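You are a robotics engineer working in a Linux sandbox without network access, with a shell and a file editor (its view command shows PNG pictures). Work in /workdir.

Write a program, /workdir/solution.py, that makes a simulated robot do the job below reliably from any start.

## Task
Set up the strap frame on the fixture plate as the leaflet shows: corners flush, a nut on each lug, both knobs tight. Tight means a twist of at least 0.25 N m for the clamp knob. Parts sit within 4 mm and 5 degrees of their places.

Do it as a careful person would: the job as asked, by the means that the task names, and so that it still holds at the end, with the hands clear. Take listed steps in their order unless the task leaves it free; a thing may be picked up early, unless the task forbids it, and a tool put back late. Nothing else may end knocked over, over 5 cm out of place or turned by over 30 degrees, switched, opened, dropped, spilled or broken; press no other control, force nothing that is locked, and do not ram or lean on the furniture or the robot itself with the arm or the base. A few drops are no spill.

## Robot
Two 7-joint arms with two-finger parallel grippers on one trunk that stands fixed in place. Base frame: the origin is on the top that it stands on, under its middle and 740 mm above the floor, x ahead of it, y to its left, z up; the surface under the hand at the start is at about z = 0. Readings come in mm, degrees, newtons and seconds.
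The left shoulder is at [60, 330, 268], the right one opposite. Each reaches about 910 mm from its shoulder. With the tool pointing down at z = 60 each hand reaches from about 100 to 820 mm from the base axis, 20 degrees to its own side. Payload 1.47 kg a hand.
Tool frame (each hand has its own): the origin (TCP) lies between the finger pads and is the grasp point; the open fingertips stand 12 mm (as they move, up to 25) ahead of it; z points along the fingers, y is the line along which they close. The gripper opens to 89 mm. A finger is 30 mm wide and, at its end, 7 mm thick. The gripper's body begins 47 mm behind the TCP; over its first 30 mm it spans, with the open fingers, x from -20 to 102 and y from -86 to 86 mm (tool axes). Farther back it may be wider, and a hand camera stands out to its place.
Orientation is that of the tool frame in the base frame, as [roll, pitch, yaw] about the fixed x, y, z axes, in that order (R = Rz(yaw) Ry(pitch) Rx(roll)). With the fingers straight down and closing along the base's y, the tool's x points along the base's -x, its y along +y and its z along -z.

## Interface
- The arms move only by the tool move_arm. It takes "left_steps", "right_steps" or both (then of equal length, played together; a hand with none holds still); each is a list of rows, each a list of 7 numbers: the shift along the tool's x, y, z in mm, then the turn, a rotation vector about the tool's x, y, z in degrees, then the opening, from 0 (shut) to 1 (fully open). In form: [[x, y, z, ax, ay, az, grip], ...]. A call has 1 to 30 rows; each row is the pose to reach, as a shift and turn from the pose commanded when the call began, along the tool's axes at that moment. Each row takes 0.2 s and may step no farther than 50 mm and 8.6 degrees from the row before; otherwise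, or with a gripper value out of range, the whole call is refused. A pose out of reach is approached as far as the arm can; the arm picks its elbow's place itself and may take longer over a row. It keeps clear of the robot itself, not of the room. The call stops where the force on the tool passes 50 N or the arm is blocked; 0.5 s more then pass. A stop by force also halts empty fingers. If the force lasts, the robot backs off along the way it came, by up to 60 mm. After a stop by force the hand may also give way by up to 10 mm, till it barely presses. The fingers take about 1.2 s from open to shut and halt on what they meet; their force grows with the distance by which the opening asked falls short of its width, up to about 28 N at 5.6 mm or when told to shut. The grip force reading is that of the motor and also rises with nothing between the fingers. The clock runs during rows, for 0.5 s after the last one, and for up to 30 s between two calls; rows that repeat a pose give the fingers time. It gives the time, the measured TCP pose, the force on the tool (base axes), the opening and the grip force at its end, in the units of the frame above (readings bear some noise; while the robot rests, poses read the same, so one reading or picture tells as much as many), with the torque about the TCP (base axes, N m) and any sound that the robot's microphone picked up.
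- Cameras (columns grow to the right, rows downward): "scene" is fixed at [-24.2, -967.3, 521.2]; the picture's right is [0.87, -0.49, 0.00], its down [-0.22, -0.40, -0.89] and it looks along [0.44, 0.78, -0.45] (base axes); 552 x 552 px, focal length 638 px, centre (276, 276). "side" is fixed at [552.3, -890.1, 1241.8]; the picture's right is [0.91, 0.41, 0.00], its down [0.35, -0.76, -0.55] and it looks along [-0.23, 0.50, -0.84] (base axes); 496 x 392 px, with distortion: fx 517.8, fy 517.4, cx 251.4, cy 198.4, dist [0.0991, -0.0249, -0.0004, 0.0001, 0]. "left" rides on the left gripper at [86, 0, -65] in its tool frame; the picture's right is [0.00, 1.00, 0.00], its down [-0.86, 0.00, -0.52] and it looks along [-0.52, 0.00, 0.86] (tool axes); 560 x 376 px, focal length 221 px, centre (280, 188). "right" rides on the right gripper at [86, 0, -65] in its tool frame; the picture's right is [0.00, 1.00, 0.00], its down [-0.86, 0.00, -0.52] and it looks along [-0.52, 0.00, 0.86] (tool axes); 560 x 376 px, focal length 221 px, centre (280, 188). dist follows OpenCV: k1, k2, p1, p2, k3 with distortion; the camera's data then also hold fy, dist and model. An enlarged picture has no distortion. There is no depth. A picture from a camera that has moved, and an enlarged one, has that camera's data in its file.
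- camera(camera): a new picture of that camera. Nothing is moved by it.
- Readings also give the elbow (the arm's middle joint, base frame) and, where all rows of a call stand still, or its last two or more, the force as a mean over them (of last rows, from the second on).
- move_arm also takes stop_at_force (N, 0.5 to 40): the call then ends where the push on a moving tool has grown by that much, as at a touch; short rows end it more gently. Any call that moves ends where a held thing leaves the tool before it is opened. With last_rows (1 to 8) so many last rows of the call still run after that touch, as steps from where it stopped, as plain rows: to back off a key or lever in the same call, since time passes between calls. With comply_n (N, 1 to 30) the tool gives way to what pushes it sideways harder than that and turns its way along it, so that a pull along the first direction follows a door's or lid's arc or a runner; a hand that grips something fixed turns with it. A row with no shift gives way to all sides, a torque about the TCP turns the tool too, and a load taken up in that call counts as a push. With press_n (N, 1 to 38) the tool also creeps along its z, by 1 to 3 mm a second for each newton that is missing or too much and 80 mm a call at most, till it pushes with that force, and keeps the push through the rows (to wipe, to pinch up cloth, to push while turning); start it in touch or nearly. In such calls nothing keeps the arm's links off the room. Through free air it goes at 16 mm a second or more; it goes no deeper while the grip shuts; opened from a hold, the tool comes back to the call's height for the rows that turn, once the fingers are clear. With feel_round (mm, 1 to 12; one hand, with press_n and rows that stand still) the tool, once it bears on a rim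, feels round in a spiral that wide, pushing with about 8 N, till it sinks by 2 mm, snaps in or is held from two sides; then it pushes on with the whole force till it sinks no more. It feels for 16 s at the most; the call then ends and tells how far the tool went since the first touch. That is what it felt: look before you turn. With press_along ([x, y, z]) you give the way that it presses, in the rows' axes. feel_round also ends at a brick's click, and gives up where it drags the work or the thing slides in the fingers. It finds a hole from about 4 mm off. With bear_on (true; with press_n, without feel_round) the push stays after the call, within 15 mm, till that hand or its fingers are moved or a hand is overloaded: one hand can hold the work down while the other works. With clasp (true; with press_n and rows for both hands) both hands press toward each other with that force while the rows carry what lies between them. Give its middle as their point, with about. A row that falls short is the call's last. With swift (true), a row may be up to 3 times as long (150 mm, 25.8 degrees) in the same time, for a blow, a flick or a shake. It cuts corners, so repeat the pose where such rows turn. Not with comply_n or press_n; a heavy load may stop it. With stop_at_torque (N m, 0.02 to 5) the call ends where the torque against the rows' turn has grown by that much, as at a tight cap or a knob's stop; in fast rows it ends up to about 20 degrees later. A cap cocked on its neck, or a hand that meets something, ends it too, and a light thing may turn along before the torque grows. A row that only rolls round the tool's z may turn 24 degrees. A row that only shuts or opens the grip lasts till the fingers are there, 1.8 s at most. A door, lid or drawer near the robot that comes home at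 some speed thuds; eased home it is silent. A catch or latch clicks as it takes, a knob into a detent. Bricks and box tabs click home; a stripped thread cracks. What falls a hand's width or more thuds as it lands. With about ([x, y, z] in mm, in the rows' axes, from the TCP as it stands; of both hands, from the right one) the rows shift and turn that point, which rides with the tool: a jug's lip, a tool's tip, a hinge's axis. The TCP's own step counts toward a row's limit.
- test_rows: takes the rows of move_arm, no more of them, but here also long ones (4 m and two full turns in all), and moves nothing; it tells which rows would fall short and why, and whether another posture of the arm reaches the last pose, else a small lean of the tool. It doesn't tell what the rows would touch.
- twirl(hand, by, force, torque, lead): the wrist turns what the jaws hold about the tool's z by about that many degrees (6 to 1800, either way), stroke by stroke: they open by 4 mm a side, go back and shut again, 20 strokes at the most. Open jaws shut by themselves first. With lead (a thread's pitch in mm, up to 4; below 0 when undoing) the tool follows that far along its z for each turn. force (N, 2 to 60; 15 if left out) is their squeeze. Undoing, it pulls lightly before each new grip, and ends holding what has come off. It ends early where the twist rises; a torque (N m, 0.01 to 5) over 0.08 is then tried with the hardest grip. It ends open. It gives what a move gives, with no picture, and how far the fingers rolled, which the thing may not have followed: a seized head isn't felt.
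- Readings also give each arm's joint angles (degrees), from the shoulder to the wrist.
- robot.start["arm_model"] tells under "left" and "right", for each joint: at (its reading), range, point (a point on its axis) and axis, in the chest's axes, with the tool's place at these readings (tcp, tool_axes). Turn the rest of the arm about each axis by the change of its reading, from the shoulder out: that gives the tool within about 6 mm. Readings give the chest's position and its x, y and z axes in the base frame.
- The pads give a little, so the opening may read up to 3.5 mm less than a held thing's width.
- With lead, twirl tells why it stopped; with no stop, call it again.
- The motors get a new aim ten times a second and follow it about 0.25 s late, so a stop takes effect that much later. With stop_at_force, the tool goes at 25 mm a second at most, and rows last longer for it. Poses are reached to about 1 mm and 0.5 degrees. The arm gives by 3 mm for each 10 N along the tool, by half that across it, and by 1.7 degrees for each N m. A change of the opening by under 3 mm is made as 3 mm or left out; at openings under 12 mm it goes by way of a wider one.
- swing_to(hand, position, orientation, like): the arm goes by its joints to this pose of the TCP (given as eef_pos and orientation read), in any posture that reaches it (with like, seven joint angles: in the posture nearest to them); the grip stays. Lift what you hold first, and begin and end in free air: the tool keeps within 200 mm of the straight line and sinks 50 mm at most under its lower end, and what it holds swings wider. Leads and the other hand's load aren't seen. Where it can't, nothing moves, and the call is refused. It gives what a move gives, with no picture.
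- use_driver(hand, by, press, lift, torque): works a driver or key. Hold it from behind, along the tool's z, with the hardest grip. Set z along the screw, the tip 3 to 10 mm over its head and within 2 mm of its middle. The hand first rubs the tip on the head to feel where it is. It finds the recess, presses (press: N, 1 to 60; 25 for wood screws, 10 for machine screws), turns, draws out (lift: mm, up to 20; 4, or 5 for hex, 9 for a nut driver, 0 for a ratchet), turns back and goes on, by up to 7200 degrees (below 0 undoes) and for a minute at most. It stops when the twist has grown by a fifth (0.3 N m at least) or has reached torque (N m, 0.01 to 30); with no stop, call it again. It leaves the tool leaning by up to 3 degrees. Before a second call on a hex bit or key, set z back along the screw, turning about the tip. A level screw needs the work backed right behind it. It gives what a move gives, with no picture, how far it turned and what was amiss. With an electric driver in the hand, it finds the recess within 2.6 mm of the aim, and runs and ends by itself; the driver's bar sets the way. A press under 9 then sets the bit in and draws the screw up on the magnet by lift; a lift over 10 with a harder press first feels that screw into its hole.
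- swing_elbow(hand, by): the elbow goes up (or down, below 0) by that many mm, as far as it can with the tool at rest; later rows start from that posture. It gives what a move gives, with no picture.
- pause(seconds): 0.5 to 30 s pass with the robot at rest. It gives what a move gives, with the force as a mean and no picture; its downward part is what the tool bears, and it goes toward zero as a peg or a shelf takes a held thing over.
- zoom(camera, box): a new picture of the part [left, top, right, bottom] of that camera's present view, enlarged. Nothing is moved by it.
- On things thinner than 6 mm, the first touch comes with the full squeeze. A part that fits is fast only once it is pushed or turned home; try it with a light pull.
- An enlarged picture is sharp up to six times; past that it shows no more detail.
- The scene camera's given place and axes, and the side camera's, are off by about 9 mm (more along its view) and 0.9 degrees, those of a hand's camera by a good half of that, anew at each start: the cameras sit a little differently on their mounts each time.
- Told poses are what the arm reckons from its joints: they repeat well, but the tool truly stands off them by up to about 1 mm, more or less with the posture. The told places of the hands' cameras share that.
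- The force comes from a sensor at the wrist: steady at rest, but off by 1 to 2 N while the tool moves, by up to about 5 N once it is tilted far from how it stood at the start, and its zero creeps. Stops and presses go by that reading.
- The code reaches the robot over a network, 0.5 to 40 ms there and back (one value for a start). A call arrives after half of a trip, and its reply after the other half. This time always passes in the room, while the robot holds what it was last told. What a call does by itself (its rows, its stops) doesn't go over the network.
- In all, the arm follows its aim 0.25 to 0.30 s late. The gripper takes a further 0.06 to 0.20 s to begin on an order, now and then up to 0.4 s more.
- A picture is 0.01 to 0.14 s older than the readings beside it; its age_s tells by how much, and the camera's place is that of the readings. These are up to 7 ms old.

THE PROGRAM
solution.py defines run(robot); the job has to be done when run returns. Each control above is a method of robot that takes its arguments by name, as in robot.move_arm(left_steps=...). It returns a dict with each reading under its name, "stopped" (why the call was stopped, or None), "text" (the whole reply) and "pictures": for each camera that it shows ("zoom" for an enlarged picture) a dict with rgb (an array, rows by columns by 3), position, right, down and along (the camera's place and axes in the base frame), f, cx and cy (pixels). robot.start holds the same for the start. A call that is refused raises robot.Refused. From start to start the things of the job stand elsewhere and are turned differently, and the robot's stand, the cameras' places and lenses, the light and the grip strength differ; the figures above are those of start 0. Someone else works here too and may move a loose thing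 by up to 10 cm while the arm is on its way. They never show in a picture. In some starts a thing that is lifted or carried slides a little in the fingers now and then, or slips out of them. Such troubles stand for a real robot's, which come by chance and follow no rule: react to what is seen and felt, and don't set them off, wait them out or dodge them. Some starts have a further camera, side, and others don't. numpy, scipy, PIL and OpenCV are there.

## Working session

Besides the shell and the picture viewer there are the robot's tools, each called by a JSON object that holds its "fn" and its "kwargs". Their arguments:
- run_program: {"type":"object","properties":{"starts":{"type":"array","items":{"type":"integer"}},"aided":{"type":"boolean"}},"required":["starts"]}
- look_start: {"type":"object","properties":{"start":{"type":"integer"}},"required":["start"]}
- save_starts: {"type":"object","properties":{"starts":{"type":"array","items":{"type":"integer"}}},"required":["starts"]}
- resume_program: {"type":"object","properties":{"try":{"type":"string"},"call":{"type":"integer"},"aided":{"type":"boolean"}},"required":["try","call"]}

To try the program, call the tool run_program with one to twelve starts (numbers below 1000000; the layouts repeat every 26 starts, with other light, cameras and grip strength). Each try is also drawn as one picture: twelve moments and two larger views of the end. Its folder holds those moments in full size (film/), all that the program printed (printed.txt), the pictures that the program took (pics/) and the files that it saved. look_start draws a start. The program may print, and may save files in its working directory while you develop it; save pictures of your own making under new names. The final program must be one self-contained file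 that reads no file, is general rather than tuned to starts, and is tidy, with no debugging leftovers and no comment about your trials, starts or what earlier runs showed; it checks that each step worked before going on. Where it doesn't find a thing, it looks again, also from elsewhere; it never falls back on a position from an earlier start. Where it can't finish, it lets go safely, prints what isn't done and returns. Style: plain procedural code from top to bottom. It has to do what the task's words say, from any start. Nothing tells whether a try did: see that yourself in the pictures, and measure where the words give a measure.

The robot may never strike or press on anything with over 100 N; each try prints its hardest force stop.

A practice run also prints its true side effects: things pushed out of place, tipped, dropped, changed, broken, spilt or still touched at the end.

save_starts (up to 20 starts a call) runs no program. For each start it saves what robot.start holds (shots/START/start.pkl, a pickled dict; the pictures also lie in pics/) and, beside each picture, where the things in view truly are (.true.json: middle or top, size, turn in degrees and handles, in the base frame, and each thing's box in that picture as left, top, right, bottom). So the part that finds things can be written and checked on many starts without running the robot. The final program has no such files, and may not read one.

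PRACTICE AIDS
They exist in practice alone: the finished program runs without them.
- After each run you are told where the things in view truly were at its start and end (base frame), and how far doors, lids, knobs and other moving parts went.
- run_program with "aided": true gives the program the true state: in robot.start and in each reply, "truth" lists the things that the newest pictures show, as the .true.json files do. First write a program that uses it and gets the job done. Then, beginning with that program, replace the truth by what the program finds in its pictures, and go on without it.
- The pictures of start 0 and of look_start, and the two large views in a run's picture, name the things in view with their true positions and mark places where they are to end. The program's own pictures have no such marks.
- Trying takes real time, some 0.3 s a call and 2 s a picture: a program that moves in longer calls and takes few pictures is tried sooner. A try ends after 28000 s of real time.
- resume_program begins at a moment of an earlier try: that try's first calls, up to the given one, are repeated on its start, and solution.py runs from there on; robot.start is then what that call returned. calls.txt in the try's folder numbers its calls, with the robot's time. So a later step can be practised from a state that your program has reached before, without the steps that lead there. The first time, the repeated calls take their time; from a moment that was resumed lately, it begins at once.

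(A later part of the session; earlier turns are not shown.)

```bash
cd /workdir; cat dev/p4_job.py | sed -n 1,420p
```

```text
# ---------------------------------------------------------------- taking stock

def parts():
    return [thing for thing in job.things if thing['kind'] in HOLDS]


def loose(kind=None):
    return [thing for thing in parts() if 'step' not in thing and kind in (None, thing['kind'])]


def missing(kind):
    return sum(step[0] == kind for step in PLAN) - sum(thing['kind'] == kind for thing in job.things)


def plate_pose():
    return job.things[0]['pose']


def on_plate(thing, margin=15):
    return (np.abs(apply(inv(plate_pose()), middle_of(thing))[:2]) < (100 + margin, 150 + margin)).all()


def open_steps():
    return [step for step in range(len(PLAN)) if not any(thing.get('step') == step for thing in job.things)]


def nearest_twin(thing, goal):
    return min(twins(thing['kind'], goal), key=lambda T: apart(T, thing['pose'])[1])


def misfit(thing, goal):
    """How far a part is from a goal and, unless it is round, by what angle."""
    distance, angle = apart(thing['pose'], nearest_twin(thing, goal))
    return distance, angle * (thing['kind'] in MOVABLE)


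def nearly_home(thing, goal):
    """Whether a part is on its seat, or a knob on its stud, so that it need not be lifted."""
    kind, shift = thing['kind'], (thing['pose'] - goal)[:3, 3]
    if kind == 'knob':
        return norm(shift[:2]) < 5 and lean(thing['pose']) < 12
    close = np.less(misfit(thing, goal), (12, 9)).all() if 'tube' in kind else norm(shift[:2]) < 4
    return close and -3 < shift[2] < (12 if kind == 'nut' else 2.5) and lean(thing['pose']) < 3


def home_of(thing):
    """The open step at whose place a loose part nearly is. None if there is none."""
    return next((step for step in open_steps()
                 if PLAN[step][0] == thing['kind'] and nearly_home(thing, plate_pose() @ PLAN[step][1])), None)


def get_ready(robot):
    job.__dict__.update(robot=robot, reading=dict(robot.start), held=None, out=set(SIDES), refused=[], mishaps=[],
                        camera_fix={hand: np.eye(4) for hand in SIDES}, opening=dict.fromkeys(SIDES, 0), surveys=0,
                        shaken=False, unfound=0, bare=None, table_tint={}, plate={}, lens={},
                        things=[dict(kind='stand', pose=flat(0, 0))])
    job.aim = {hand: tool(hand) for hand in SIDES}
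    for hand in SIDES:
        view = view_of(hand, robot.start['pictures'][hand])
        job.lens[hand] = dict(f=view['f'], centre=view['centre'], size=view['size'],
                              mount=inv(tool(hand)) @ view['told'])
        job.things.append(dict(kind='column', pose=flat(*shoulder(hand)[:2])))
    for hand in SIDES:
        move(hand, raised(job.aim[hand], max(1, 330 - job.aim[hand][2, 3])))


def find_plate():
    for hand, eye, yaw in (('left', (330, 20, 480), 0), ('right', (330, -150, 480), -20),
                           ('left', (400, 250, 480), 180), ('right', (400, -250, 480), 180)):
        use(hand)
        if look_from(hand, eye, yaw, 25):
            view = wide_view(hand)
            learn_table_tint(view)
            plate = spot_plate(view)
            if plate is not None:
                job.things[:0] = [dict(kind=kind, pose=plate) for kind in ('plate', 'plate fittings', 'wall')]
                return
    raise Trouble('the fixture plate is not to be seen')


def first_survey():
    """Calibrates both cameras on the plate and finds what stands on the bench."""
    views = []
    for hand in sorted(SIDES, key=lambda hand: hand not in job.out):
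        plate = plate_pose()
        far = look_over_side(hand)
        if not far:
            raise Trouble(f'the {hand} camera cannot be brought over the bench')
        learn_table_tint(far[0])
        if not views:
            job.things += find_leaflet(far, plate, job.things)
        job.plate[hand] = calibrate(look_round(hand, plate[:3, 3], 215, wide_view) + far, plate)
        job.things[0]['pose'] = job.things[1]['pose'] = np.mean(list(job.plate.values()), axis=0)
        views += far
    job.things = [thing for thing in job.things if thing['kind'] != 'leaflet']
    job.things += find_leaflet(views, plate_pose(), job.things)
    for kind in ('rack', 'rail'):
        job.things += find(views, kind, 1, job.things, around(plate_pose()[:3, 3], 440))
    map_bench(views)


def plate_seen(hand, views):
    """The plate's pose as this hand sees it now; that takes out the arm's own error."""
    T, share = fit(views, 'plate', job.plate[hand], (2, 2, 1.5, 0.3, 0.3, 0.4), job.things[1:], rounds=2)
    return T if share > 0.4 else job.plate[hand]


def inspect(views, thing, goal, reach):
    """The pose at which views show a part, at or near its place, and the share of its outline that they show."""
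    kind = thing['kind']
    if 'tube' in kind:
        trials = [(goal, (r, r, 0, 0, 0, 100 * r / SHAPES[kind]['radius'])) for r in {2, reach}]
    else:
        yaws = (0, 20, -20) if WAYS[kind][0].period == 60 else (0,)
        trials = [(goal @ flat(0, 0, 0, yaw), (0.7, 0.7, 5, 0, 0, min(10, 3 * reach))) for yaw in yaws]
    return max((fit(views, kind, *trial, all_but(thing)) for trial in trials), key=lambda found: found[1])


def within(thing, region):
    return all(low < value < high for value, (low, high) in zip(middle_of(thing), region))


def still_there(views, thing, plate):
    """Checks a part against new views and notes where it is now. A fitted one that has shifted is loose again."""
    others, skin = all_but(thing), skin_points(thing)[::5]
    views = [view for view in best_views(views, thing, others) if in_sight(view, skin, others).mean() > 0.35]
    if len(views) < 2:
        return True
    if 'step' not in thing:
        thing.update(examine(views, thing['kind'], thing['pose'], others))
        return thing['sure'] > 0.3
    goal = plate @ PLAN[thing['step']][1]
    seen = dict(thing, pose=inspect(views, thing, goal, 8)[0])
    sure = own_share(views, seen, others)
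    if sure > 0.25 and np.greater(misfit(seen, goal), (2.7, 3.5)).any():
        del thing['step']
        thing.update(pose=seen['pose'], sure=sure, checked=sure > 0.45 and nearly_home(seen, goal))
    return sure > 0.12


def add_missing(views, region, last_seen):
    """Looks for the parts that are not on the list: where they were, where they fit, and all over a region."""
    for kind in (kind for kind in WAYS if kind in HOLDS and missing(kind)):
        seats = [place for name, place in PLAN if name == kind]
        if 'pin' in kind:
            seats = [flat(x, y, seats[0][2, 3]) for x, y in HOLES]
        guesses = [dict(kind=kind, pose=plate_pose() @ place) for place in seats] + list(last_seen)
        guesses = [thing['pose'] for thing in guesses if thing['kind'] == kind and within(thing, region)
                   and colour_share(views, thing, job.things) > 0.2]
        job.things += find(views, kind, missing(kind), job.things, region, guesses)


def take_stock(views, region, last_seen=()):
    """Brings the list of the parts in a region up to date."""
    if not views:
        raise Trouble('no camera can be brought to look at the work')
    listed, closest = [thing for thing in parts() if within(thing, region)], best_views(views, job.things[0], ())
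    plate = plate_seen(closest[0]['hand'], closest) if closest else plate_pose()
    add_missing(views, region, last_seen)
    while gone := [thing for thing in listed if not still_there(views, thing, plate)]:
        job.things, listed, last_seen = all_but(*gone), without(listed, *gone), [*last_seen, *gone]
        add_missing(views, region, last_seen)


def map_bench(views):
    """Finds all loose parts anew, what else stands on the bench, and where it is bare."""
    last_seen = loose()
    job.things = [thing for thing in all_but(*last_seen) if thing['kind'] != 'clutter']
    take_stock(views, (BENCH[0], around(plate_pose()[:3, 3], 750 if job.surveys else 600)[1]), last_seen)
    job.things += find_clutter(views, job.things, (BENCH[0], around(plate_pose()[:3, 3], 600)[1]))
    xs, ys = (np.arange(low, high, 5.0) for low, high in BENCH)
    job.bare = np.nan_to_num(from_above(views, 'table', xs, ys, 0)).max(0) > 0.5


def nearest_hand(point):
    return min(SIDES, key=lambda hand: abs(norm((point - shoulder(hand))[:2]) - 380) - 80 * (hand in job.out))


def look_round_plate():
    middle = plate_pose()[:3, 3]
    return look_round(nearest_hand(middle), middle, 240, panorama)


def survey():
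    """Looks over the whole bench again, from other places than before."""
    job.surveys += 1
    hands = sorted(SIDES, key=lambda hand: hand not in job.out)
    views = [view for hand in hands for view in look_over_side(hand, (0, 35, -35)[job.surveys % 3])]
    map_bench(views + look_round_plate())
    job.unfound = len(PLAN) - len(parts())


def review():
    """Makes sure that the fitted parts are still in their places."""
    if len(open_steps()) < len(PLAN):
        take_stock(look_round_plate(), around(plate_pose()[:3, 3], 240))
    job.shaken = False


def look_for(thing, reach):
    """Takes stock of what is within reach of a thing's last place."""
    point, job.things = np.array((*middle_of(thing)[:2], 10)), all_but(thing)
    views = look_round(nearest_hand(point), point, 200 + 0.6 * reach, panorama)
    if len(views) > 1 or not thing['sure']:
        take_stock(views, around(point, reach + SHAPES[thing['kind']]['radius']), [thing])
    else:
        job.things.append(thing)
    for other in loose():
        if reach < 100 and within(other, around(point, reach)):
            other['checked'] = True


def doubtful(thing):
    return not thing.get('checked') and (thing['sure'] < 0.5 or lean(thing['pose']) > 1 or on_plate(thing))


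def mishaps_at(thing):
    return sum(norm((T[:3, 3] - middle_of(thing))[:2]) < SHAPES[thing['kind']]['radius'] + 15 for T in job.mishaps)


def choose(step):
    """The loose part to take for a step. A doubtful one gets a closer look, a missing one a new survey."""
    kind, surveys = PLAN[step][0], 0
    for _ in range(12):
        thing = max((thing for thing in loose(kind) if home_of(thing) in (None, step)), default=None,
                    key=lambda thing: 3 * (home_of(thing) == step) + on_plate(thing) + min(thing['sure'], 0.6)
                    + thing['sure'] / 100 - lean(thing['pose']) / 500 - 0.2 * mishaps_at(thing))
        if not thing and surveys == 2:
            break
        if not thing or mishaps_at(thing) % 4 == 3 and not surveys:
            survey()
            surveys += 1
        elif doubtful(thing):
            look_for(thing, 40)
        else:
            return thing
    raise Hopeless(f'no {kind} is to be found')


# ---------------------------------------------------------------- planning a grip

def spaced(axis, offsets, height):
    return [(0, 0, height) + side * offset * axis for offset in offsets for side in (1, -1)[:1 + (offset > 0)]]


# For each kind, the ways to hold it, the best first: the line on which the fingers close, its width there,
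# how far the tips may reach past the point that they take, and such points.
X, Y, Z = np.eye(3)
HOLDS = {
    'stop pin': [(Y, 25, (11, 7, 4), spaced(Z, (0, 7), 28)), (Z, 42, (9, 4), [21 * Z]), (Y, 15.4, (6, 3), [4 * Z])],
    'locating pin': [(Y, 8, (10, 6, 2.5), spaced(Z, (0, 6), 32)), (Y, 15.7, (6, 3), [8 * Z]),
                     (turn((0, 9.7, 0)) @ Z, 48.5, (4, 2), [24 * Z - 2 * X])],
    'long tube': [(Y, 25, (7, 2, -4, -7.5), spaced(X, (0, 22, 44, 66, 85), 12.5))],
    'short tube': [(Y, 25, (7, 2, -4, -7.5), spaced(X, (0, 13, 26), 12.5)), (X, 72, (9, 2), [12.5 * Z]),
                   (Z, 25, (7, 2), spaced(X, (0, 26), 12.5))],
    'lug': [(X, 58, (4.5, 3, 1.5), spaced(Y, (0, 12), 3)), (Y, 40, (4.5, 3, 1.5), spaced(X, (0, 18), 3)),
            (Z, 6, (6, 3), spaced(X, (21,), 3) + spaced(Y, (13,), 3))],
    'nut': [(Y, 17, (2.4, 1.2, 4.2), [4.5 * Z]), (X, 19.6, (4.2, 2), [4.5 * Z]), (Z, 9, (7, 3), [4.5 * Z])],
    'bar': [(Y, 22, (4.2, 1.5, -1), spaced(X, (0, 18, 36, 50), 5)), (Z, 10, (8, 3), spaced(X, (0, 25, 50), 5))],
    'washer': [(Y, 28, (4.5, 2.3, 1.2), [2.5 * Z]), (Z, 5, (6, 3), [2.5 * Z + 9 * X])],
    'knob': [(Y, 39, (9, 4), [20 * Z]), (Y, 18.8, (6, 3), [6 * Z]), (Z, 27.5, (8, 4), [14 * Z])],
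}
RELEASES = np.array([hand_axes(0, tilt) @ turn((roll, 0, 0)) for roll in (0, 35, -35) for tilt in range(-42, 63)])


def twins(kind, T):
    """The poses in which a kind is the same to the fingers as in T."""
    if WAYS[kind][0].period > 1 and kind != 'knob':
        return [T @ flat(0, 0, 0, yaw) for yaw in range(0, 360, WAYS[kind][0].period)]
    first = heading(T[2, :2]) if lean(T) % 180 > 5 else 0
    return [T @ flat(0, 0, 0, first + yaw) for yaw in range(0, 360, 15)]


def downward(options, grip, weight):
    """Of a thing's (cost, pose) options, those at which the hand comes from above, with the cost of its lean."""
    tools = np.array([T for _, T in options]).reshape(-1, 4, 4) @ grip
    leans, rolls = lean(-tools), np.abs(tools[:, 2, 1])
    return [(options[k][0] + weight * (leans[k] + 60 * rolls[k]), options[k][1])
            for k in np.flatnonzero((leans < 66) & (rolls < 0.6) & (tools[:, 2, 0] > -0.8))]


def aims(thing):
    """The ways in which a hand can meet a thing as it lies, the best first."""
    starts, found = [(0, T) for T in twins(thing['kind'], thing['pose'])], []
    for rank, (line, width, depths, points) in enumerate(HOLDS[thing['kind']]):
        for axes in [turn(side * 90 * np.cross(Y, line)) for side in (1, -1)[:1 + (line[2] > 0)]]:
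            for point in points:
                for tilt in range(-180, 180, 6):
                    grip = pose(point, axes @ hand_axes(0, tilt)) @ flat(0, 0, -finger_reach(width))
                    picks = downward(starts, grip, 1 / 15)
                    if picks:
                        found.append(SimpleNamespace(cost=1.5 * rank + norm(point - points[0]) / 18, grip=grip,
                                                     width=width, depths=depths, picks=picks))
    return sorted(found, key=lambda aim: aim.cost + min(cost for cost, _ in aim.picks))


def grips(kind, aim, shifts):
    """Tool poses in a kind's own frame, with the thing deeper or shallower and more or less off the pads' middle."""
    fingers, own = finger_boxes(aim.width + 2.6, aim.width + 14), by_y(SHAPES[kind]['skin'])
    for cost, shift, depth in sorted((0.5 * k + (shift / 8) ** 2, shift, depth)
                                     for shift in shifts for k, depth in enumerate(aim.depths)):
        grip = aim.grip @ flat(shift, 0, depth)
        if clearance(grip, fingers, own, -np.inf) > 0 and clearance(grip, BODY_BOXES, own, -np.inf) > 4:
            yield cost, grip


def room_at(at, width, points):
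    """The cost of coming down to a pose and how far the fingers can open there. None if there is no room."""
    for cost, gap in ((0, 7), (0.6, 3.5)):
        fingers = finger_boxes(width, width + 2 * gap)
        for height in (1.6, 12, 30, 50, None):
            P = backed(at, height) if height else overhead(at)
            finger_room = clearance(P, fingers, points)
            body_room = clearance(P, BODY_BOXES, points) if finger_room >= 1.5 else 0
            if body_room < 6:
                break
            cost += 0.5 / finger_room + 2 * (1 / body_room - 1 / 30)
        else:
            return cost, width + 2 * gap
    return None


def roomiest(options, grip, width, points, hovers=(0,)):
    """The best option at which the hand has room, if need be with the thing hovering over it. Or None."""
    best = None
    for cost, T in sorted(options, key=lambda option: option[0]):
        if best and cost > best.cost - 0.7:
            break
        for hover in hovers:
            room = room_at(raised(T, hover) @ grip, width, points)
            if room:
                if not best or cost + room[0] + hover / 8 < best.cost:
                    best = SimpleNamespace(cost=cost + room[0] + hover / 8, pose=T, hover=hover, opening=room[1])
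                break
    return best


def reachable(hand, options, grip):
    """The options that the arm can come down to, with the arm's strain added to their cost."""
    options = [(cost, T) for cost, T in options
               if not any(who == hand and np.less(apart(T @ grip, P), (25, 14)).all() for who, P in job.refused)]
    if not options:
        return []
    poses = np.array([T @ grip for _, T in options])
    above, room_above = postures(hand, [overhead(P) for P in poses])
    below, room = postures(hand, poses, above)
    room, reach = np.minimum(room, room_above), norm(poses[:, :2, 3] - shoulder(hand)[:2], axis=1)
    strain = ramp(room, 25, 5) + ramp(reach, 450, 750)
    strain += np.abs(above[:, 6]) / 900 + np.abs(below[:, [2, 4]]).sum(1) / 120
    failures = np.array([sum(np.less(apart(P, failed), (15, 20)).all() for failed in job.mishaps) for P in poses])
    usable = (room > 3) & (failures < 3)
    return [(cost + extra, T) for (cost, T), extra, fine in zip(options, strain + 2 * failures, usable) if fine]


def plan_move(thing, goals_for, centred=False):
    """The best hand and grip to take a thing and set it at one of the goals. None if there is none."""
    points, best = obstacles(thing), None
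    for aim in aims(thing):
        if best and aim.cost + min(cost for cost, _ in aim.picks) > best.cost - 1.5:
            break
        goals = {hand: downward(goals_for(hand, aim.grip), aim.grip, 1 / 30) for hand in SIDES}
        if not any(goals.values()) or centred and not (aim.cost == 0 and lean(-aim.grip) < 1):
            continue
        variants = list(grips(thing['kind'], aim, (0,) if centred else (0, 5, -5, 9, -9, 12, -12)))
        if not any(room_at(T @ grip, aim.width, points) for _, grip in variants for _, T in aim.picks):
            continue
        for hand in SIDES:
            picks = goals[hand] and reachable(hand, aim.picks, variants[0][1])
            places = picks and reachable(hand, goals[hand], variants[0][1])
            for extra, grip in variants if places else ():
                cost = aim.cost + extra + 0.2 * (hand not in job.out)
                if best and cost + min(cost for cost, _ in picks) > best.cost - 0.8:
                    break
                pick = roomiest(picks, grip, aim.width, points)
                place = pick and roomiest(places, grip, aim.width, points, (0, 2.5))
                if place and (not best or cost + pick.cost + place.cost < best.cost):
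                    best = SimpleNamespace(cost=cost + pick.cost + place.cost, hand=hand, grip=grip,
                                           width=aim.width, pick=pick, place=place)
    return best


def free_spots(thing, hand):
    """Bare places on the bench that are handy for an arm, and not far from a thing or from the plate."""
    xs, ys = (np.arange(low, high, 5.0) for low, high in BENCH)
    room = 5 * cv2.distanceTransform(np.uint8(job.bare & (relief(all_but(thing), xs, ys) == 0)), cv2.DIST_L2, 5)
    away, reach, from_plate = (np.hypot(xs[:, None] - x, ys - y)
                               for x, y, _ in (middle_of(thing), shoulder(hand), plate_pose()[:3, 3]))
    worth = (np.minimum(room, SHAPES[thing['kind']]['radius'] + 60) - 0.04 * (away + from_plate)
             - 0.4 * np.abs(reach - np.clip(reach, 340, 540)) - 0.5 * np.maximum(130 - xs, 0)[:, None])
    worth, spots = np.float32(np.where((room < 35) | (from_plate > 470) | (away < 50), -np.inf, worth)), []
    for T in job.mishaps:
        worth[np.hypot(xs[:, None] - T[0, 3], ys - T[1, 3]) < 50] -= 30
    while len(spots) < 4 and np.isfinite(worth.max()):
        i, j = np.unravel_index(worth.argmax(), worth.shape)
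        spots.append((0.02 * (100 - worth[i, j]), xs[i], ys[j]))
        cv2.circle(worth, (int(j), int(i)), 18, -np.inf, -1)
    return spots


def handy_spots(spots, way, points):
    """Of the spots for a thing on its side, those at which a hand can come from its top to stand it up."""
    handy = []
    for tilt in (62, -36):
        axes = hand_axes(heading(way.pose[:, 2]) + 180 * (tilt < 0), tilt)
        grip = pose((*10 * way.pose[:2, 2], 14), axes) @ flat(0, 0, -25)
        roomy = [(cost, spot) for cost, spot in spots if room_at(spot @ grip, 30, points)]
        handy += [option for hand in SIDES for option in reachable(hand, roomy, grip)]
    return list({id(spot): (cost, spot) for cost, spot in sorted(handy, key=lambda option: -option[0])}.values())


def rests(thing, way):
    """The goals, for a hand and a grip, of setting a thing on the bench so that it falls into a way."""
    corners, middle, bounds = (SHAPES[thing['kind']][name] for name in ('corners', 'middle', 'bounds'))
    points, on_side, spots = obstacles(thing), 45 < lean(way.pose) < 135, {}
    for hand in SIDES:
        places = [(cost, flat(x, y, 0, yaw)) for cost, x, y in free_spots(thing, hand) for yaw in range(0, 360, 30)]
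        places = [(cost, spot) for cost, spot in places if clearance(spot @ way.pose, [bounds], points, -np.inf) > 15]
        spots[hand] = handy_spots(places, way, points) if on_side else places
```

```bash
cd /workdir; cat dev/p4_job.py | sed -n 420,760p
```

```text
        spots[hand] = handy_spots(places, way, points) if on_side else places

    def goals_for(hand, grip):
        leans, axis, goals = RELEASES @ grip[:3, :3].T, 2 * on_side, []
        off, strain = np.abs(lean(leans) - lean(way.pose)), lean(-RELEASES) + 60 * np.abs(RELEASES[:, 2, 1])
        for k in {np.where(off <= most, strain, 999).argmin() for most in (0.6, way.slack / 2, way.slack)
                  if off.min() <= most}:
            axes = turn((0, 0, heading(way.pose[:, axis]) - heading(leans[k][:, axis]))) @ leans[k]
            rest = pose((*-axes[:2] @ middle, -(corners @ axes[2]).min()), axes)
            goals += [(cost + 3 * off[k] / way.slack, spot @ rest) for cost, spot in spots[hand]]
        return goals

    return goals_for


def plan_set_down(thing):
    """A way to set a thing on the bench where it is easier to take: upright, or as near to that as can be."""
    plans = (plan_move(thing, rests(thing, way)) for way in WAYS[thing['kind']] if way.slack)
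    return next((plan for plan in plans if plan), None)


# ---------------------------------------------------------------- taking and setting down

def out_of_reach(hand, T):
    job.refused.append((hand, T))
    return Trouble(f'the {hand} arm does not reach there')


def come_over(hand, T):
    """Brings a hand into free air over a pose, and makes sure that it can go down to it."""
    use(hand)
    there = job.held and carry(hand, raised(T, 22))
    if not there:
        rise(hand)
        there = travel(hand, overhead(T))
    if not (there and can_follow(hand, [backed(T, 50), T])):
        raise out_of_reach(hand, T)


def lost(thing, why, T=None):
    """Notes that a thing has to be looked for, and the pose at which that came out."""
    job.mishaps.append(thing['pose'] if T is None else T)
    thing['sure'] = 0
    return Trouble(why)


def sight(thing, plan, start, spread):
    """Corrects a lying thing's pose from a new picture. Gives its twin pose start, corrected likewise."""
    kind, others, view = thing['kind'], all_but(thing), close_view(plan.hand, thing, 6 + 2 * spread)
    sway = min(15, 70 * spread / SHAPES[kind]['radius'])
    T, share = fit([view], kind, thing['pose'], (spread, spread, 0, 0, 0, sway), others)
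    if spread > 2:
        moved, better = fit([view], kind, T, (22, 22, 0, 0, 0, 2 * sway), others, rounds=6)
        T, share = (moved, better) if better > share + 0.1 else (T, share)
    seen = share > (0.3 if colour_share([view], dict(thing, pose=T), others) > 0.15 else 0.5)
    if not seen or norm(middle_of(dict(thing, pose=T)) - middle_of(thing)) > 8:
        raise lost(thing, f'the {kind} is not where it was', start @ plan.grip)
    corrected, thing['pose'] = T @ inv(thing['pose']) @ start, T
    spins = len(twins(kind, T)) > 6 and lean(T) % 180 < 5
    return pose(corrected[:3, 3], (start if spins else corrected)[:3, :3])


def reach_down(thing, hand, at, height, force):
    """Brings open fingers gently to a height over their pose at a thing."""
    feel(hand, backed(at, height), force)
    if over(hand, backed(at, height)) > (10 if height else 2.5):
        if not job.reading['stopped']:
            raise out_of_reach(hand, at)
        raise lost(thing, f"the hand met something on its way down to the {thing['kind']}", at)


def take(thing, plan):
    """From overhead, grips a thing as planned."""
    hand, kind, wide = plan.hand, thing['kind'], max(plan.pick.opening, 45)
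    set_grip(hand, wide)
    start = sight(thing, plan, plan.pick.pose, 5)
    at, boxes, points = start @ plan.grip, finger_boxes(wide, wide) + BODY_BOXES, obstacles()
    height = next((up for up in range(25, 95, 5) if clearance(backed(at, up), boxes, points) > 11), 95)
    reach_down(thing, hand, at, height, 8)
    start = sight(thing, plan, start, 2)
    closer = start @ plan.grip
    at = pose(at[:3, 3] + at[:3, 1] * apply(inv(at), closer[:3, 3])[1], closer[:3, :3])
    job.opening[hand] = plan.pick.opening
    move(hand, backed(at, height), backed(at, height))
    reach_down(thing, hand, at, 0, 4)
    set_grip(hand, 0)
    if not max(plan.width - 4.5, 0.6) < job.reading[hand + '_grip_width'] < plan.width + 3:
        set_grip(hand, plan.pick.opening)
        raise lost(thing, f'the fingers did not close on the {kind}', at)
    off_x, _, off_z = apply(inv(tool(hand)), at[:3, 3])
    spin = pose(axes=start[:3, :3].T @ thing['pose'][:3, :3])
    thing.update(in_hand=flat(off_x, 0, off_z) @ inv(plan.grip) @ spin, width=plan.width)
    thing['pose'], plan.place.pose, job.held = tool(hand) @ thing['in_hand'], plan.place.pose @ spin, thing


def pick_up(thing, plan):
    come_over(plan.hand, plan.pick.pose @ plan.grip)
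    take(thing, plan)
    move(plan.hand, backed(job.aim[plan.hand], 50), step=25)


def check_hold(hand):
    """Looks at how the load sits in the fingers. Tells whether it is clearly seen there."""
    thing, at = job.held, tool(hand)
    kind, others, view = thing['kind'], all_but(thing), close_view(hand, thing, 12)
    T, share = fit([view], kind, thing['pose'], (2.5, 1.5, 1, 0.5, 0.5, 0.5), others, at[:3, :3])
    sway = min(28, 400 / SHAPES[kind]['radius'])
    slid, better = fit([view], kind, T, (6, 0.5, 7, 0.3, sway, 0.3), others, at[:3, :3], 5)
    if better > share + 0.12:
        T, share = slid, better
    if share > 0.3:
        thing.update(pose=T, in_hand=inv(at) @ T)
    return share > 0.3


def let_go(hand, opening):
    job.held = None
    set_grip(hand, opening)
    rise(hand)


def set_down(hand, place):
    """Sets the load on the bench."""
    thing = job.held
    come_over(hand, place.pose @ inv(thing['in_hand']))
    seen = check_hold(hand)
    at = place.pose @ inv(thing['in_hand'])
    if seen:
        move(hand, backed(at, 50), backed(at, 12), step=25)
    feel(hand, backed(at, -4), 3)
    level = seen and lean(place.pose) < 1
    thing.update(pose=pose(np.append(thing['pose'][:2, 3], place.pose[2, 3]), place.pose[:3, :3]),
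                 sure=0.6 if level else 0.4, checked=False)
    let_go(hand, place.opening)


def free_hand():
    """Sets down what the hand still holds."""
    thing, (hand,) = job.held, job.out
    rise(hand)
    grip = inv(thing['in_hand'])
    for way in WAYS[thing['kind']]:
        goals = way.slack and reachable(hand, downward(rests(thing, way)(hand, grip), grip, 1 / 30), grip)
        place = goals and roomiest(goals, grip, thing['width'], obstacles(thing), (0, 2.5, 8))
        if place:
            return set_down(hand, place)
    feel(hand, raised(job.aim[hand], -job.aim[hand][2, 3]), 3)
    thing['sure'] = 0
    let_go(hand, thing['width'] + 12)


def cover_of(thing):
    """A part that keeps this one from being lifted. None if there is none."""
    for other in near(thing, parts(), 20):
        counts = [(depth_in(other, skin_points(thing) + up * Z) > 1.5).sum() for up in (0, 4, 8, 14, 20)]
        if max(counts) > 2 * counts[0] + 8:
            return other
    return None


def gap_between(thing, other):
    return -depth_in(other, skin_points(thing)).max()


def set_aside(thing):
    """Moves a part to where it is easier to take, or else one that lies on it or hems it in."""
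    neighbours = [other for other in near(thing, parts(), 25) if gap_between(thing, other) < 25]
    neighbours.sort(key=lambda other: 50 * bool(cover_of(other)) + 25 * ('step' in other) + gap_between(thing, other))
    for mover in [thing] + neighbours:
        for _ in range(3):
            mover = cover_of(mover) or mover
        if 'step' not in mover and doubtful(mover):
            return look_for(mover, 40)
        plan = None if mover['kind'] == 'knob' and 'step' in mover else plan_set_down(mover)
        if plan:
            mover.pop('step', None)
            job.mishaps.append(mover['pose'])
            pick_up(mover, plan)
            return set_down(plan.hand, plan.place)
    raise lost(thing, f"there is no way to grip the {thing['kind']}")


# ---------------------------------------------------------------- fitting the parts

# How far over its seat a part meets what guides it.
LEAD_IN = {'stop pin': 12, 'locating pin': 14, 'long tube': 30, 'short tube': 25, 'lug': PIN_TOP,
           'nut': PIN_TOP - 6, 'bar': STUD_TOP - 25, 'washer': STUD_TOP - 35, 'knob': STUD_TOP - 40}

# For parts that go down between others: the shifts, lengthwise and outward, at which to try to pass them.
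SIDESTEPS = {'long tube': ((0, -2), (0, -4), (0, -6)),
             'short tube': ((0, 0), (1.5, 0), (-1.5, 0), (3, 0), (-3, 0)),
             'lug': ((0, 1.2), (0, 2.4), (0, 0), (2, 1.5), (-2, 1.5))}
MOVABLE = ('long tube', 'short tube', 'lug', 'nut', 'bar')
TIGHT = 0.4


def lower(hand, T, force):
    """Straight down to just under the height of a pose. Tells whether the hand got about that far."""
    feel(hand, raised(job.aim[hand], T[2, 3] - 2 - job.aim[hand][2, 3]), force)
    return over(hand, T) < 5.5


def seat(hand, place):
    """Lowers the load into its place on the plate."""
    thing, kind = job.held, job.held['kind']
    lead, outward = LEAD_IN[kind], np.sign(place[:3, 1] @ place[:3, 3])
    come_over(hand, raised(job.plate[hand] @ place, lead) @ inv(thing['in_hand']))
    goal = plate_seen(hand, [wide_view(hand)]) @ place
    if not check_hold(hand) or kind == 'knob' and (lean(-thing['in_hand']) > 4 or abs(thing['in_hand'][0, 3]) > 3):
        raise Trouble(f'the {kind} has shifted in the fingers')
    move(hand, raised(goal, lead + 22) @ inv(thing['in_hand']), step=25)
    for along, aside in SIDESTEPS.get(kind, [(0, 0)] * 3):
        check_hold(hand)
        at, beside = (goal @ flat(along, outward * shift) @ inv(thing['in_hand']) for shift in (0, aside))
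        feel(hand, raised(beside, lead + 4), 6)
        centre_on(hand, beside)
        if kind == 'knob':
            lower(hand, at, 6)
            return
        if kind not in SIDESTEPS:
            if not lower(hand, at, 7):
                move(hand, job.aim[hand], press_n=14, feel_round=4, press_along=(-job.aim[hand][2, :3]).tolist())
        elif lower(hand, raised(at, 11 if kind == 'lug' else 4), 7):
            centre_on(hand, at)
            lower(hand, at, 8)
        if over(hand, at) < (2.5 if kind == 'washer' else 4):
            return
        move(hand, raised(job.aim[hand], lead + 12 - over(hand, at)), step=10)
    raise Trouble(f'the {kind} does not go into its place')


def slide_home(thing, plan, place):
    """Takes a part that is nearly home and brings it there."""
    hand = plan.hand
    come_over(hand, plan.pick.pose @ plan.grip)
    goal = plate_seen(hand, [wide_view(hand)]) @ place
    take(thing, plan)
    if thing['kind'] in MOVABLE:
        home = nearest_twin(thing, goal) @ inv(thing['in_hand'])
        feel(hand, raised(home, over(hand, home) + 1), 8)
        centre_on(hand, home)
        lower(hand, raised(home, 1), 8)


def screw_down(hand, lowest):
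    """Runs the knob in the fingers down its stud. Tells whether it has become tight."""
    job.held = None
    for _ in range(5):
        reply = call('twirl', hand=hand, by=1800, force=25, torque=TIGHT, lead=1.5)
        job.aim[hand] = tool(hand)
        if reply['stopped'] or tool(hand)[2, 3] < lowest:
            break
    return 'rose to the torque' in str(reply['stopped'])


def fit_part(step):
    """One go at a step: it fits a part, brings one home that is nearly there, or makes way for that."""
    kind, place = PLAN[step]
    thing, goal = choose(step), plate_pose() @ place
    if step != open_steps()[0]:
        return
    for other in without(loose(), thing):
        if home_of(other) is None and (on_plate(other, 0) or gap_between(dict(kind=kind, pose=goal), other) < 3):
            return set_aside(other)
    there = nearly_home(thing, goal)
    goals = [(0, T) for T in twins(kind, thing['pose'] if there else goal)]
    plan = (there or not cover_of(thing)) and plan_move(thing, lambda hand, grip: goals, centred=kind == 'knob')
    if not plan:
        if there and kind == 'knob':
            raise lost(thing, 'the knob on its stud is out of reach')
        return set_aside(thing)
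    hand = plan.hand
    if there:
        slide_home(thing, plan, place)
    else:
        pick_up(thing, plan)
        seat(hand, raised(inv(plate_pose()) @ plan.place.pose, plan.place.hover))
    tight = kind != 'knob' or screw_down(hand, (goal @ plan.grip)[2, 3] - 4)
    let_go(hand, plan.place.opening)

    thing['pose'] = goal = plate_seen(hand, [wide_view(hand)]) @ place
    thing['pose'], share = inspect([close_view(hand, thing, 10)], thing, goal, 3)
    if share < (0.62 if kind == 'washer' and not there else 0.35):
        raise lost(thing, f'the {kind} is not clearly seen in its place')
    thing['goes'] = thing.get('goes', 0) + 1
    limits = (2.6, 3.4) if thing['goes'] > 2 else (1.3 if 'tube' in kind else 2.6, 2)
    if tight and np.less(misfit(thing, goal), limits).all():
        thing.update(step=step, pose=plate_pose() @ place)
    else:
        thing.update(sure=0.6, checked=nearly_home(thing, goal))


def complete(last):
    """Works on, in order, till all steps up to this one are done."""
    why = 'a part does not stay in its place'
    for _ in range(30):
        try:
            if job.held:
                free_hand()
            while astray := [thing for thing in loose() if not thing['sure']]:
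                look_for(astray[0], 170)
            if job.shaken:
                review()
            if len(PLAN) - len(parts()) > job.unfound:
                survey()
            if min(open_steps(), default=len(PLAN)) > last:
                return
            fit_part(open_steps()[0])
        except (Trouble, job.robot.Refused) as trouble:
            why, job.shaken = trouble, True
            print(f'Trying again: {why}.')
    raise Hopeless(why)


def run(robot):
    try:
        get_ready(robot)
        find_plate()
        first_survey()
        for step, (kind, _) in enumerate(PLAN):
            job.shaken = kind in ('bar', 'knob') and kind != PLAN[step - 1][0]
            complete(step)
        job.shaken = True
        complete(len(PLAN) - 1)
    except (Hopeless, Trouble, robot.Refused) as trouble:
        print(f'Stopped: {trouble}.')
    for hand in job.out:
        try:
            if job.held:
                free_hand()
            park(hand)
        except (Trouble, robot.Refused) as trouble:
            print(f'Not cleared away: {trouble}.')
    left = [PLAN[step][0] for step in open_steps()]
    print(f"Not in place: {', '.join(left)}." if left else 'The frame is set up and both knobs are tight.')
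```

```bash
cd /workdir; cat dev/p3_arm.py
```

```text
# ---------------------------------------------------------------- the arms' reach and room

SIDES = {'left': 1, 'right': -1}
FULL_OPENING = 89
HIGH = 150
TALLEST_PART = 50


def chain(hand, angles):
    """For rows of joint angles: the tool's poses, and a point and the axis of each joint."""
    model, n = job.robot.start['arm_model'][hand], len(angles)
    axes, place = np.tile(np.eye(3), (n, 1, 1)), np.tile(job.robot.start['chest position'], (n, 1))
    points, hinges = [], []
    for point, hinge, change in zip(np.array(model['point']), np.array(model['axis']), (angles - model['at']).T):
        points.append(axes @ point + place)
        hinges.append(axes @ hinge)
        axes = axes @ turn(np.outer(change, hinge / norm(hinge)))
        place = points[-1] - axes @ point
    poses = np.tile(np.eye(4), (n, 1, 1))
    poses[:, :3, :3], poses[:, :3, 3] = axes @ np.transpose(model['tool_axes']), axes @ model['tcp'] + place
    return poses, np.stack(points, 1), np.stack(hinges, 1)


def shoulder(hand):
    return np.add(job.robot.start['chest position'], job.robot.start['arm_model'][hand]['point'][0])


def postures(hand, poses, seeds=None):
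    """Joint angles with the elbow up for tool poses, and how far each keeps from its ends (below 0: out of reach)."""
    model, poses = job.robot.start['arm_model'][hand], np.array(poses)
    low, high = (np.array(model['range']) + (4, -4)).T
    angles = seeds
    if seeds is None:
        angles = np.tile((0.0, -10, 0, 50, 0, 60, 0), (len(poses), 1))
        angles[:, 0] = heading((poses[:, :3, 3] - 150 * poses[:, :3, 2] - shoulder(hand)).T) * model['axis'][0][2]
        reached, _, hinges = chain(hand, angles)
        have, want = reached[:, :3, 1], poses[:, :3, 1]
        angles[:, 6] = heading(((have * want).sum(1), (np.cross(have, want) * hinges[:, 6]).sum(1)))
    for k in range(45):
        reached, points, hinges = chain(hand, angles)
        miss = np.hstack([(poses - reached)[:, :3, 3] / 300,
                          np.radians(rotvec_of(poses[:, :3, :3] @ reached[:, :3, :3].transpose(0, 2, 1)))])
        rates = np.concatenate([np.cross(hinges, reached[:, None, :3, 3] - points) / 300, hinges], 2)
        solve = rates @ inv(rates.transpose(0, 2, 1) @ rates + 1e-3 * np.eye(6))
        ease = 0.3 * (np.clip(angles, low + 15, high - 15) - angles) - angles * (0, 0, 0.15, 0, 0.05, 0, 0)
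        ease = np.radians(ease) * (k < 35)
        step = np.degrees(np.einsum('nij,nj->ni', solve, miss - np.einsum('nij,ni->nj', rates, ease)) + ease)
        angles = np.clip(angles + step / np.maximum(1, np.abs(step).max(1, keepdims=True) / 15), low, high)
    room = np.minimum(angles - low, high - angles).min(1)
    return angles, np.where((norm(miss, axis=1) < 0.003) & links_clear(hand, reached, points), room, -1)


def links_clear(hand, poses, points):
    """Whether the forearm, the wrist and the camera keep off the bench, the other arm and the tall things."""
    wrist = [points[:, 6], poses[:, :3] @ (0, 0, -260, 1)]
    links = np.concatenate([np.linspace(points[:, 3], points[:, 4], 6), wrist])
    other, = (shoulder(name)[:2] for name in SIDES if name != hand)
    clear = ((links[..., 2] > 110) & (norm((links[..., :2] - other) / (210, 165), axis=2) > 1)).all(0)
    clear &= norm(((poses @ job.lens[hand]['mount'][:, 3])[:, :2] - other) / (160, 125), axis=1) > 1
    for thing in job.things:
        if thing['kind'] in ('leaflet', 'stand', 'wall'):
            clear &= (depth_in(thing, links) < -65).all(0)
    return clear


def all_but(*left_out):
    return without(job.things, *left_out)


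def obstacles(*left_out):
    points = np.vstack([skin_points(thing) for thing in all_but(*left_out)])
    return by_y(points[points[:, 2] > 1])


def clearance(T, boxes, points, bench=0):
    """The least distance of boxes that ride on a pose from points, sorted by y, and from the bench, up to 30."""
    boxes = np.array(boxes)
    middles, halves = boxes.mean(1), (boxes[:, 1] - boxes[:, 0]) / 2
    centres, spans = apply(T, middles), halves @ np.abs(T[:3, :3].T)
    low, high = (centres - spans).min(0), (centres + spans).max(0)
    least = min(30, low[2] - bench)
    if least > 0:
        points = points[slice(*np.searchsorted(points[:, 1], (low[1] - least, high[1] + least)))]
        local = apply(inv(T), points[((points > low - least) & (points < high + least)).all(1)])
        local = local[((local > boxes.min((0, 1)) - least) & (local < boxes.max((0, 1)) + least)).all(1)]
        outside = np.maximum(np.abs(local - middles[:, None]) - halves[:, None], 0)
        least = min(least, np.sqrt(np.einsum('ijk,ijk->ij', outside, outside).min(initial=1e6)))
    return least


def hand_room(hand, T, points, bench=0):
    """The clearance of a hand at a pose, with its present opening and with what it holds."""
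    width = job.reading[hand + '_grip_width']
    room = clearance(T, finger_boxes(width, width) + BODY_BOXES, points, bench)
    if job.held:
        room = min(room, clearance(T @ job.held['in_hand'], [SHAPES[job.held['kind']]['bounds']], points, bench))
    return room


# ---------------------------------------------------------------- moving

def call(control, **arguments):
    reply = getattr(job.robot, control)(**arguments)
    job.reading.update(reply)
    return reply


def tool(hand):
    axes = Rotation.from_euler('xyz', job.reading[hand + '_orientation'], degrees=True).as_matrix()
    return pose(job.reading[hand + '_eef_pos'], axes)


def over(hand, T):
    return tool(hand)[2, 3] - T[2, 3]


def steps_through(poses, step=45):
    """The poses after the first, with as many between them as it takes to make each step fit a row."""
    steps = []
    for last, T in zip(poses, poses[1:]):
        shift, twist = (T - last)[:3, 3], rotvec_of(T[:3, :3] @ last[:3, :3].T)
        n = int(max(norm(shift) / step, norm(twist) / 8)) + 1
        steps += [pose(last[:3, 3] + part * shift, turn(part * twist) @ last[:3, :3])
                  for part in np.arange(1, n + 1) / n]
    return steps


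def rows_through(hand, poses, step=45):
    rows = inv(job.aim[hand]) @ np.array(steps_through([job.aim[hand], *poses], step))
    grip = job.opening[hand] / FULL_OPENING
    return {hand + '_steps': np.array([[*row[:3, 3], *rotvec_of(row[:3, :3]), grip] for row in rows]).tolist()}


def can_follow(hand, poses):
    return 'short' not in job.robot.test_rows(**rows_through(hand, poses))['text']


def settle(hand, T, reply):
    """Notes where a move has left the hand and checks that it still has its load. Tells whether it got there."""
    distance, angle = apart(tool(hand), T)
    arrived = not reply['stopped'] and distance < 2.5 and angle < 2
    job.aim[hand] = T if arrived else tool(hand)
    if job.held:
        job.held['pose'] = tool(hand) @ job.held['in_hand']
        if job.reading[hand + '_grip_width'] < max(job.held['width'] - 4.5, 0.6) or 'left the' in str(reply['stopped']):
            load, job.held = job.held, None
            load['sure'] = 0
            raise Trouble(f"the {load['kind']} has slipped out of the fingers")
    return arrived


def move(hand, *poses, step=45, **options):
    return settle(hand, poses[-1], call('move_arm', **rows_through(hand, poses, step), **options))


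def feel(hand, T, force):
    """Goes slowly to a pose, or till the hand or its load touches something."""
    start, way = job.aim[hand][:3, 3], (T - job.aim[hand])[:3, 3]
    arrived = move(hand, T, step=max(2.5, norm(way) / 25), stop_at_force=force)
    if not arrived:
        job.aim[hand] = pose(start + way * ((tool(hand)[:3, 3] - start) @ way) / (way @ way), T[:3, :3])
    return arrived


def centre_on(hand, T):
    """Takes out what the joints fall short of a pose, sideways."""
    for _ in range(3):
        miss = (T - tool(hand))[:2, 3]
        if norm(miss) < 0.45 or not feel(hand, flat(*miss) @ job.aim[hand], 6):
            return


def set_grip(hand, width):
    job.opening[hand] = min(width, FULL_OPENING)
    move(hand, job.aim[hand])


def swing(hand, T, angles):
    orientation = Rotation.from_matrix(T[:3, :3]).as_euler('xyz', degrees=True)
    reply = call('swing_to', hand=hand, position=T[:3, 3].tolist(), orientation=orientation.tolist(),
                 like=angles.tolist())
    call('pause', seconds=0.5)
    return settle(hand, T, reply)


def clear_swing(hand, start, end, points):
    """Poses and joint angles along a swing between two postures. None if something is in its way."""
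    path = np.linspace(start, end, 12 * (int(abs(end[0] - start[0]) / 65) + 1) + 1)
    poses, joints, _ = chain(hand, path)
    fouls = ~links_clear(hand, poses, joints)
    if fouls[fouls.argmin():].any():
        return None
    gaps = [hand_room(hand, P, points) for P in poses]
    if min(gaps) < min(22, gaps[0] - 3, gaps[-1] - 3) or min(gaps[2:]) <= 0:
        return None
    return list(zip(poses[12:-1:12], path[12:-1:12]))


def aloft(hand, T, part):
    """The pose that lies this part of the way from T to the open space over the bench, fingers down."""
    out = (np.clip(T[0, 3], 290, 400), T[1, 3]) - shoulder(hand)[:2]
    place = (*shoulder(hand)[:2] + out / norm(out) * np.clip(norm(out), 320, 540), 350)
    righting = np.degrees(np.cross(T[:3, 2], (0, 0, -1)))
    return pose(T[:3, 3] + part * (place - T[:3, 3]), turn(part * righting) @ T[:3, :3])


def route_to(hand, T, by_open_space):
    """The poses and joint angles of the fewest swings that take a hand to a pose. None if there is no way."""
    here, points, legs = tool(hand), obstacles(job.held), {}
    out = T[:2, 3] + here[:2, 3] - 2 * shoulder(hand)[:2]
    stops = [here, raised(here, 90), aloft(hand, here, 0.45), aloft(hand, here, 1),
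             pose((*shoulder(hand)[:2] + 380 * out / norm(out), 350), hand_axes(heading(out) + 180, 0)),
             aloft(hand, T, 1), aloft(hand, T, 0.45), raised(T, 90), T]
    angles, room = postures(hand, stops)
    angles[0] = job.reading[hand + '_joint angles']

    def leg(a, b):
        if (a, b) not in legs:
            legs[a, b] = clear_swing(hand, angles[a], angles[b], points) if min(room[b], room[8]) >= 0 else None
        return legs[a, b]

    for between in (picked for n in range(6) for picked in combinations(range(1, 8), n)):
        route = list(zip((0, *between), (*between, 8)))
        if (not by_open_space or {3, 5} <= set(between)) and all(leg(a, b) is not None for a, b in route):
            return [stop for a, b in route for stop in leg(a, b) + [(stops[b], angles[b])]]
    return None


def travel(hand, T):
    """Takes a hand through free air to a pose. Tells whether it got there."""
    for by_open_space in (False, True):
        route = route_to(hand, T, by_open_space)
        try:
            return bool(route) and all(swing(hand, *stop) for stop in route)
        except job.robot.Refused:
            continue
    return False


def track(hand, start, end):
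    """Points along a way over the bench that shuns the plate, the tall things, the other arm and the ends of
    this one's reach, and the toll for passing each."""
    xs, ys = (np.arange(low, high, 15.0) for low, high in BENCH)
    cells = np.array([(x, y) for x in xs for y in ys])
    from_plate, from_tall = (15 * distance_transform_edt(relief(things, xs, ys) < height).ravel()
                             for things, height in ((job.things[:1], 1), (all_but(job.held), 88)))
    own, other = (norm(cells - shoulder(name)[:2], axis=1) for name in sorted(SIDES, key=lambda name: name != hand))
    toll = (1 + 7 * ramp(from_plate, 50, 10) + 10 * ramp(from_tall, 130, 60)
            + 20 * ramp(np.abs(own - 475), 225, 325) + 30 * ramp(other, 310, 190))
    tree = cKDTree(cells)
    links = tree.sparse_distance_matrix(tree, 36, output_type='coo_matrix')
    links.data *= toll[links.row] + toll[links.col]
    first, last = tree.query([start, end])[1]
    onward, way = dijkstra(links, indices=last, return_predecessors=True)[1], [first]
    while way[-1] != last:
        way.append(onward[way[-1]])
    return np.vstack([start, cells[way[1:-1]], end]), toll[[first, *way[1:-1], last]]


def attitude(hand, T):
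    """How far a hand is turned from facing away from its shoulder, and how it leans besides."""
    yaw = heading(T[:, 1]) - 90
    return ((yaw - heading(T[:3, 3] - shoulder(hand))) % 360, *rotvec_of(hand_axes(yaw, 0).T @ T[:3, :3]))


def low_path(hand, T):
    """Poses that take the load to just over T, no higher than need be. None if there is no room for that."""
    here, points, poses = job.aim[hand], obstacles(job.held), []
    places, toll = track(hand, here[:2, 3], T[:2, 3])
    before, after, turned = np.array(attitude(hand, here)), attitude(hand, T), np.cumsum([0, *toll[1:] ** -2])
    stations = np.hstack([places, before + np.outer(turned / turned[-1], after - before)])
    rows = np.arange(len(places)) + turned / turned[-1] * norm(after - before) / 7
    margin = 12 + SHAPES[job.held['kind']]['radius'] / 7
    for x, y, yaw, *leaning in np.transpose([np.interp(np.linspace(0, rows[-1], int(rows[-1]) + 2), rows, values)
                                             for values in stations.T]):
        P = pose((x, y, 0), hand_axes(yaw + heading((x, y) - shoulder(hand)[:2]), 0) @ turn(leaning))
        while (room := hand_room(hand, P, points, TALLEST_PART)) < margin:
            P = raised(P, margin + 2 - room)
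            if P[2, 3] > 220:
                return None
        poses.append(P)
    poses = np.array(poses)
    poses[[0, -1], 2, 3] = np.maximum(poses[[0, -1], 2, 3], (here[2, 3], T[2, 3]))
    poses[:, 2, 3] = maximum_filter1d(poses[:, 2, 3], 5)
    return poses if postures(hand, poses)[1].min() >= 0 else None


def carry(hand, T):
    """Takes the load low and round the work to just over a pose. Tells whether it got there."""
    path = low_path(hand, T)
    if path is None or not move(hand, path[0], step=25):
        return False
    steps = steps_through(path)
    return all(can_follow(hand, steps[k:k + 20]) and move(hand, *steps[k:k + 20]) for k in range(0, len(steps), 20))


def overhead(T):
    """The pose in free air from which a hand comes down to T."""
    rise, back = max(0, HIGH - T[2, 3]), -T[:2, 2]
    return flat(*back * 0.6 * rise * min(1, 0.5 / max(norm(back), 0.01))) @ backed(T, rise)


def rise(hand):
    """Straight up off the work, then on into free air."""
    T = job.aim[hand]
    if T[2, 3] < 120:
        move(hand, backed(T, min(50, HIGH - T[2, 3])), overhead(T), step=25)


def park(hand):
    rise(hand)
    set_grip(hand, 0)
    side = SIDES[hand]
    rest = pose(shoulder(hand) + (0, side * 440, -8), hand_axes(-10 * side, 0))
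    if not (travel(hand, rest) or travel(hand, rest)):
        raise Trouble(f'the {hand} arm has no way to its rest')


def use(hand):
    """Gives this hand the bench; the other one waits at its side."""
    for other in job.out - {hand}:
        park(other)
    job.out = {hand}


# ---------------------------------------------------------------- looking

def zoom(hand, corners):
    return job.robot.zoom(camera=hand, box=[float(value) for value in corners])['pictures']['zoom']


def view_of(hand, picture):
    return make_view(picture, hand, tool(hand), job.reading[hand + '_grip_width'])


def wide_view(hand):
    return view_of(hand, zoom(hand, (0, 0, *job.lens[hand]['size'])))


def panorama(hand):
    """The whole view at twice the size, joined from four enlarged pictures."""
    wide, (w, h) = wide_view(hand)['rgb'], job.lens[hand]['size'] // 2
    corners = [(x, y) for y in (0, h) for x in (0, w)]
    pictures = [zoom(hand, (x, y, x + w, y + h)) for x, y in corners]
    tiles = [cv2.convertScaleAbs(picture['rgb'], alpha=wide[y:y + h, x:x + w].mean() / picture['rgb'].mean())
             for picture, (x, y) in zip(pictures, corners)]
    return view_of(hand, dict(pictures[0], rgb=np.vstack([np.hstack(tiles[:2]), np.hstack(tiles[2:])])))


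def close_view(hand, thing, margin=8):
    """An enlarged picture of a thing and the margin round it."""
    lens = dict(job.lens[hand], eye=tool(hand) @ job.lens[hand]['mount'] @ job.camera_fix[hand])
    corners = apply(thing['pose'], SHAPES[thing['kind']]['corners'])
    uv = pixels(lens, box(*np.transpose([corners.min(0) - margin, corners.max(0) + margin])))
    low, high = np.clip(uv.min(0), 0, lens['size']), np.clip(uv.max(0), 0, lens['size'])
    half = lens['size'] / 2 * np.clip(((high - low) / lens['size']).max(), 0.2, 1)
    middle = np.clip((low + high) / 2, half, lens['size'] - half)
    return view_of(hand, zoom(hand, (*middle - half, *middle + half)))


def look_from(hand, eye, yaw, tilt):
    """Brings the camera to a place, or to the nearest one that it can take. Tells whether it got there."""
    out = np.subtract(eye[:2], shoulder(hand)[:2])
    poses, points = [], obstacles()
    for lift, least in ((0, 250), (0, 330), (70, 330)):
        for aside in (0, 20, -20, 40, -40):
            axes = hand_axes(yaw + aside, tilt)
            place = (*shoulder(hand)[:2] + out / norm(out) * max(norm(out), least), eye[2] + lift)
            poses.append(pose(place - axes @ job.lens[hand]['mount'][:3, 3], axes))
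    usable = [T for T, room in zip(poses, postures(hand, poses)[1])
              if room > 6 and T[2, 3] > 120 and hand_room(hand, T, points) > 25]
    return any(travel(hand, T) for T in usable[:3])


def look_round(hand, point, distance, take, stops=((45, 25), (140, 5), (225, 22), (310, 5))):
    """Views of a point from several sides."""
    use(hand)
    rise(hand)
    set_grip(hand, 0)
    views = []
    for side, tilt in stops:
        yaw = heading(point - shoulder(hand)) + side
        if look_from(hand, point - distance * hand_axes(yaw, tilt) @ (-0.42, 0, 0.91), yaw, tilt):
            views.append(take(hand))
    return views


def look_over_side(hand, aside=0):
    """Views of this hand's half of the bench."""
    use(hand)
    rise(hand)
    set_grip(hand, 0)
    views, middle = [], job.things[0]['pose'][1, 3]
    for x, y, yaw, tilt in ((300, 170, 0, 38), (300, 470, 0, 38), (450, 440, 180, 27), (400, 160, 180, 27)):
        if look_from(hand, (x, middle + SIDES[hand] * (y - aside), 400), yaw + aside, tilt):
            views.append(panorama(hand))
    return views
```

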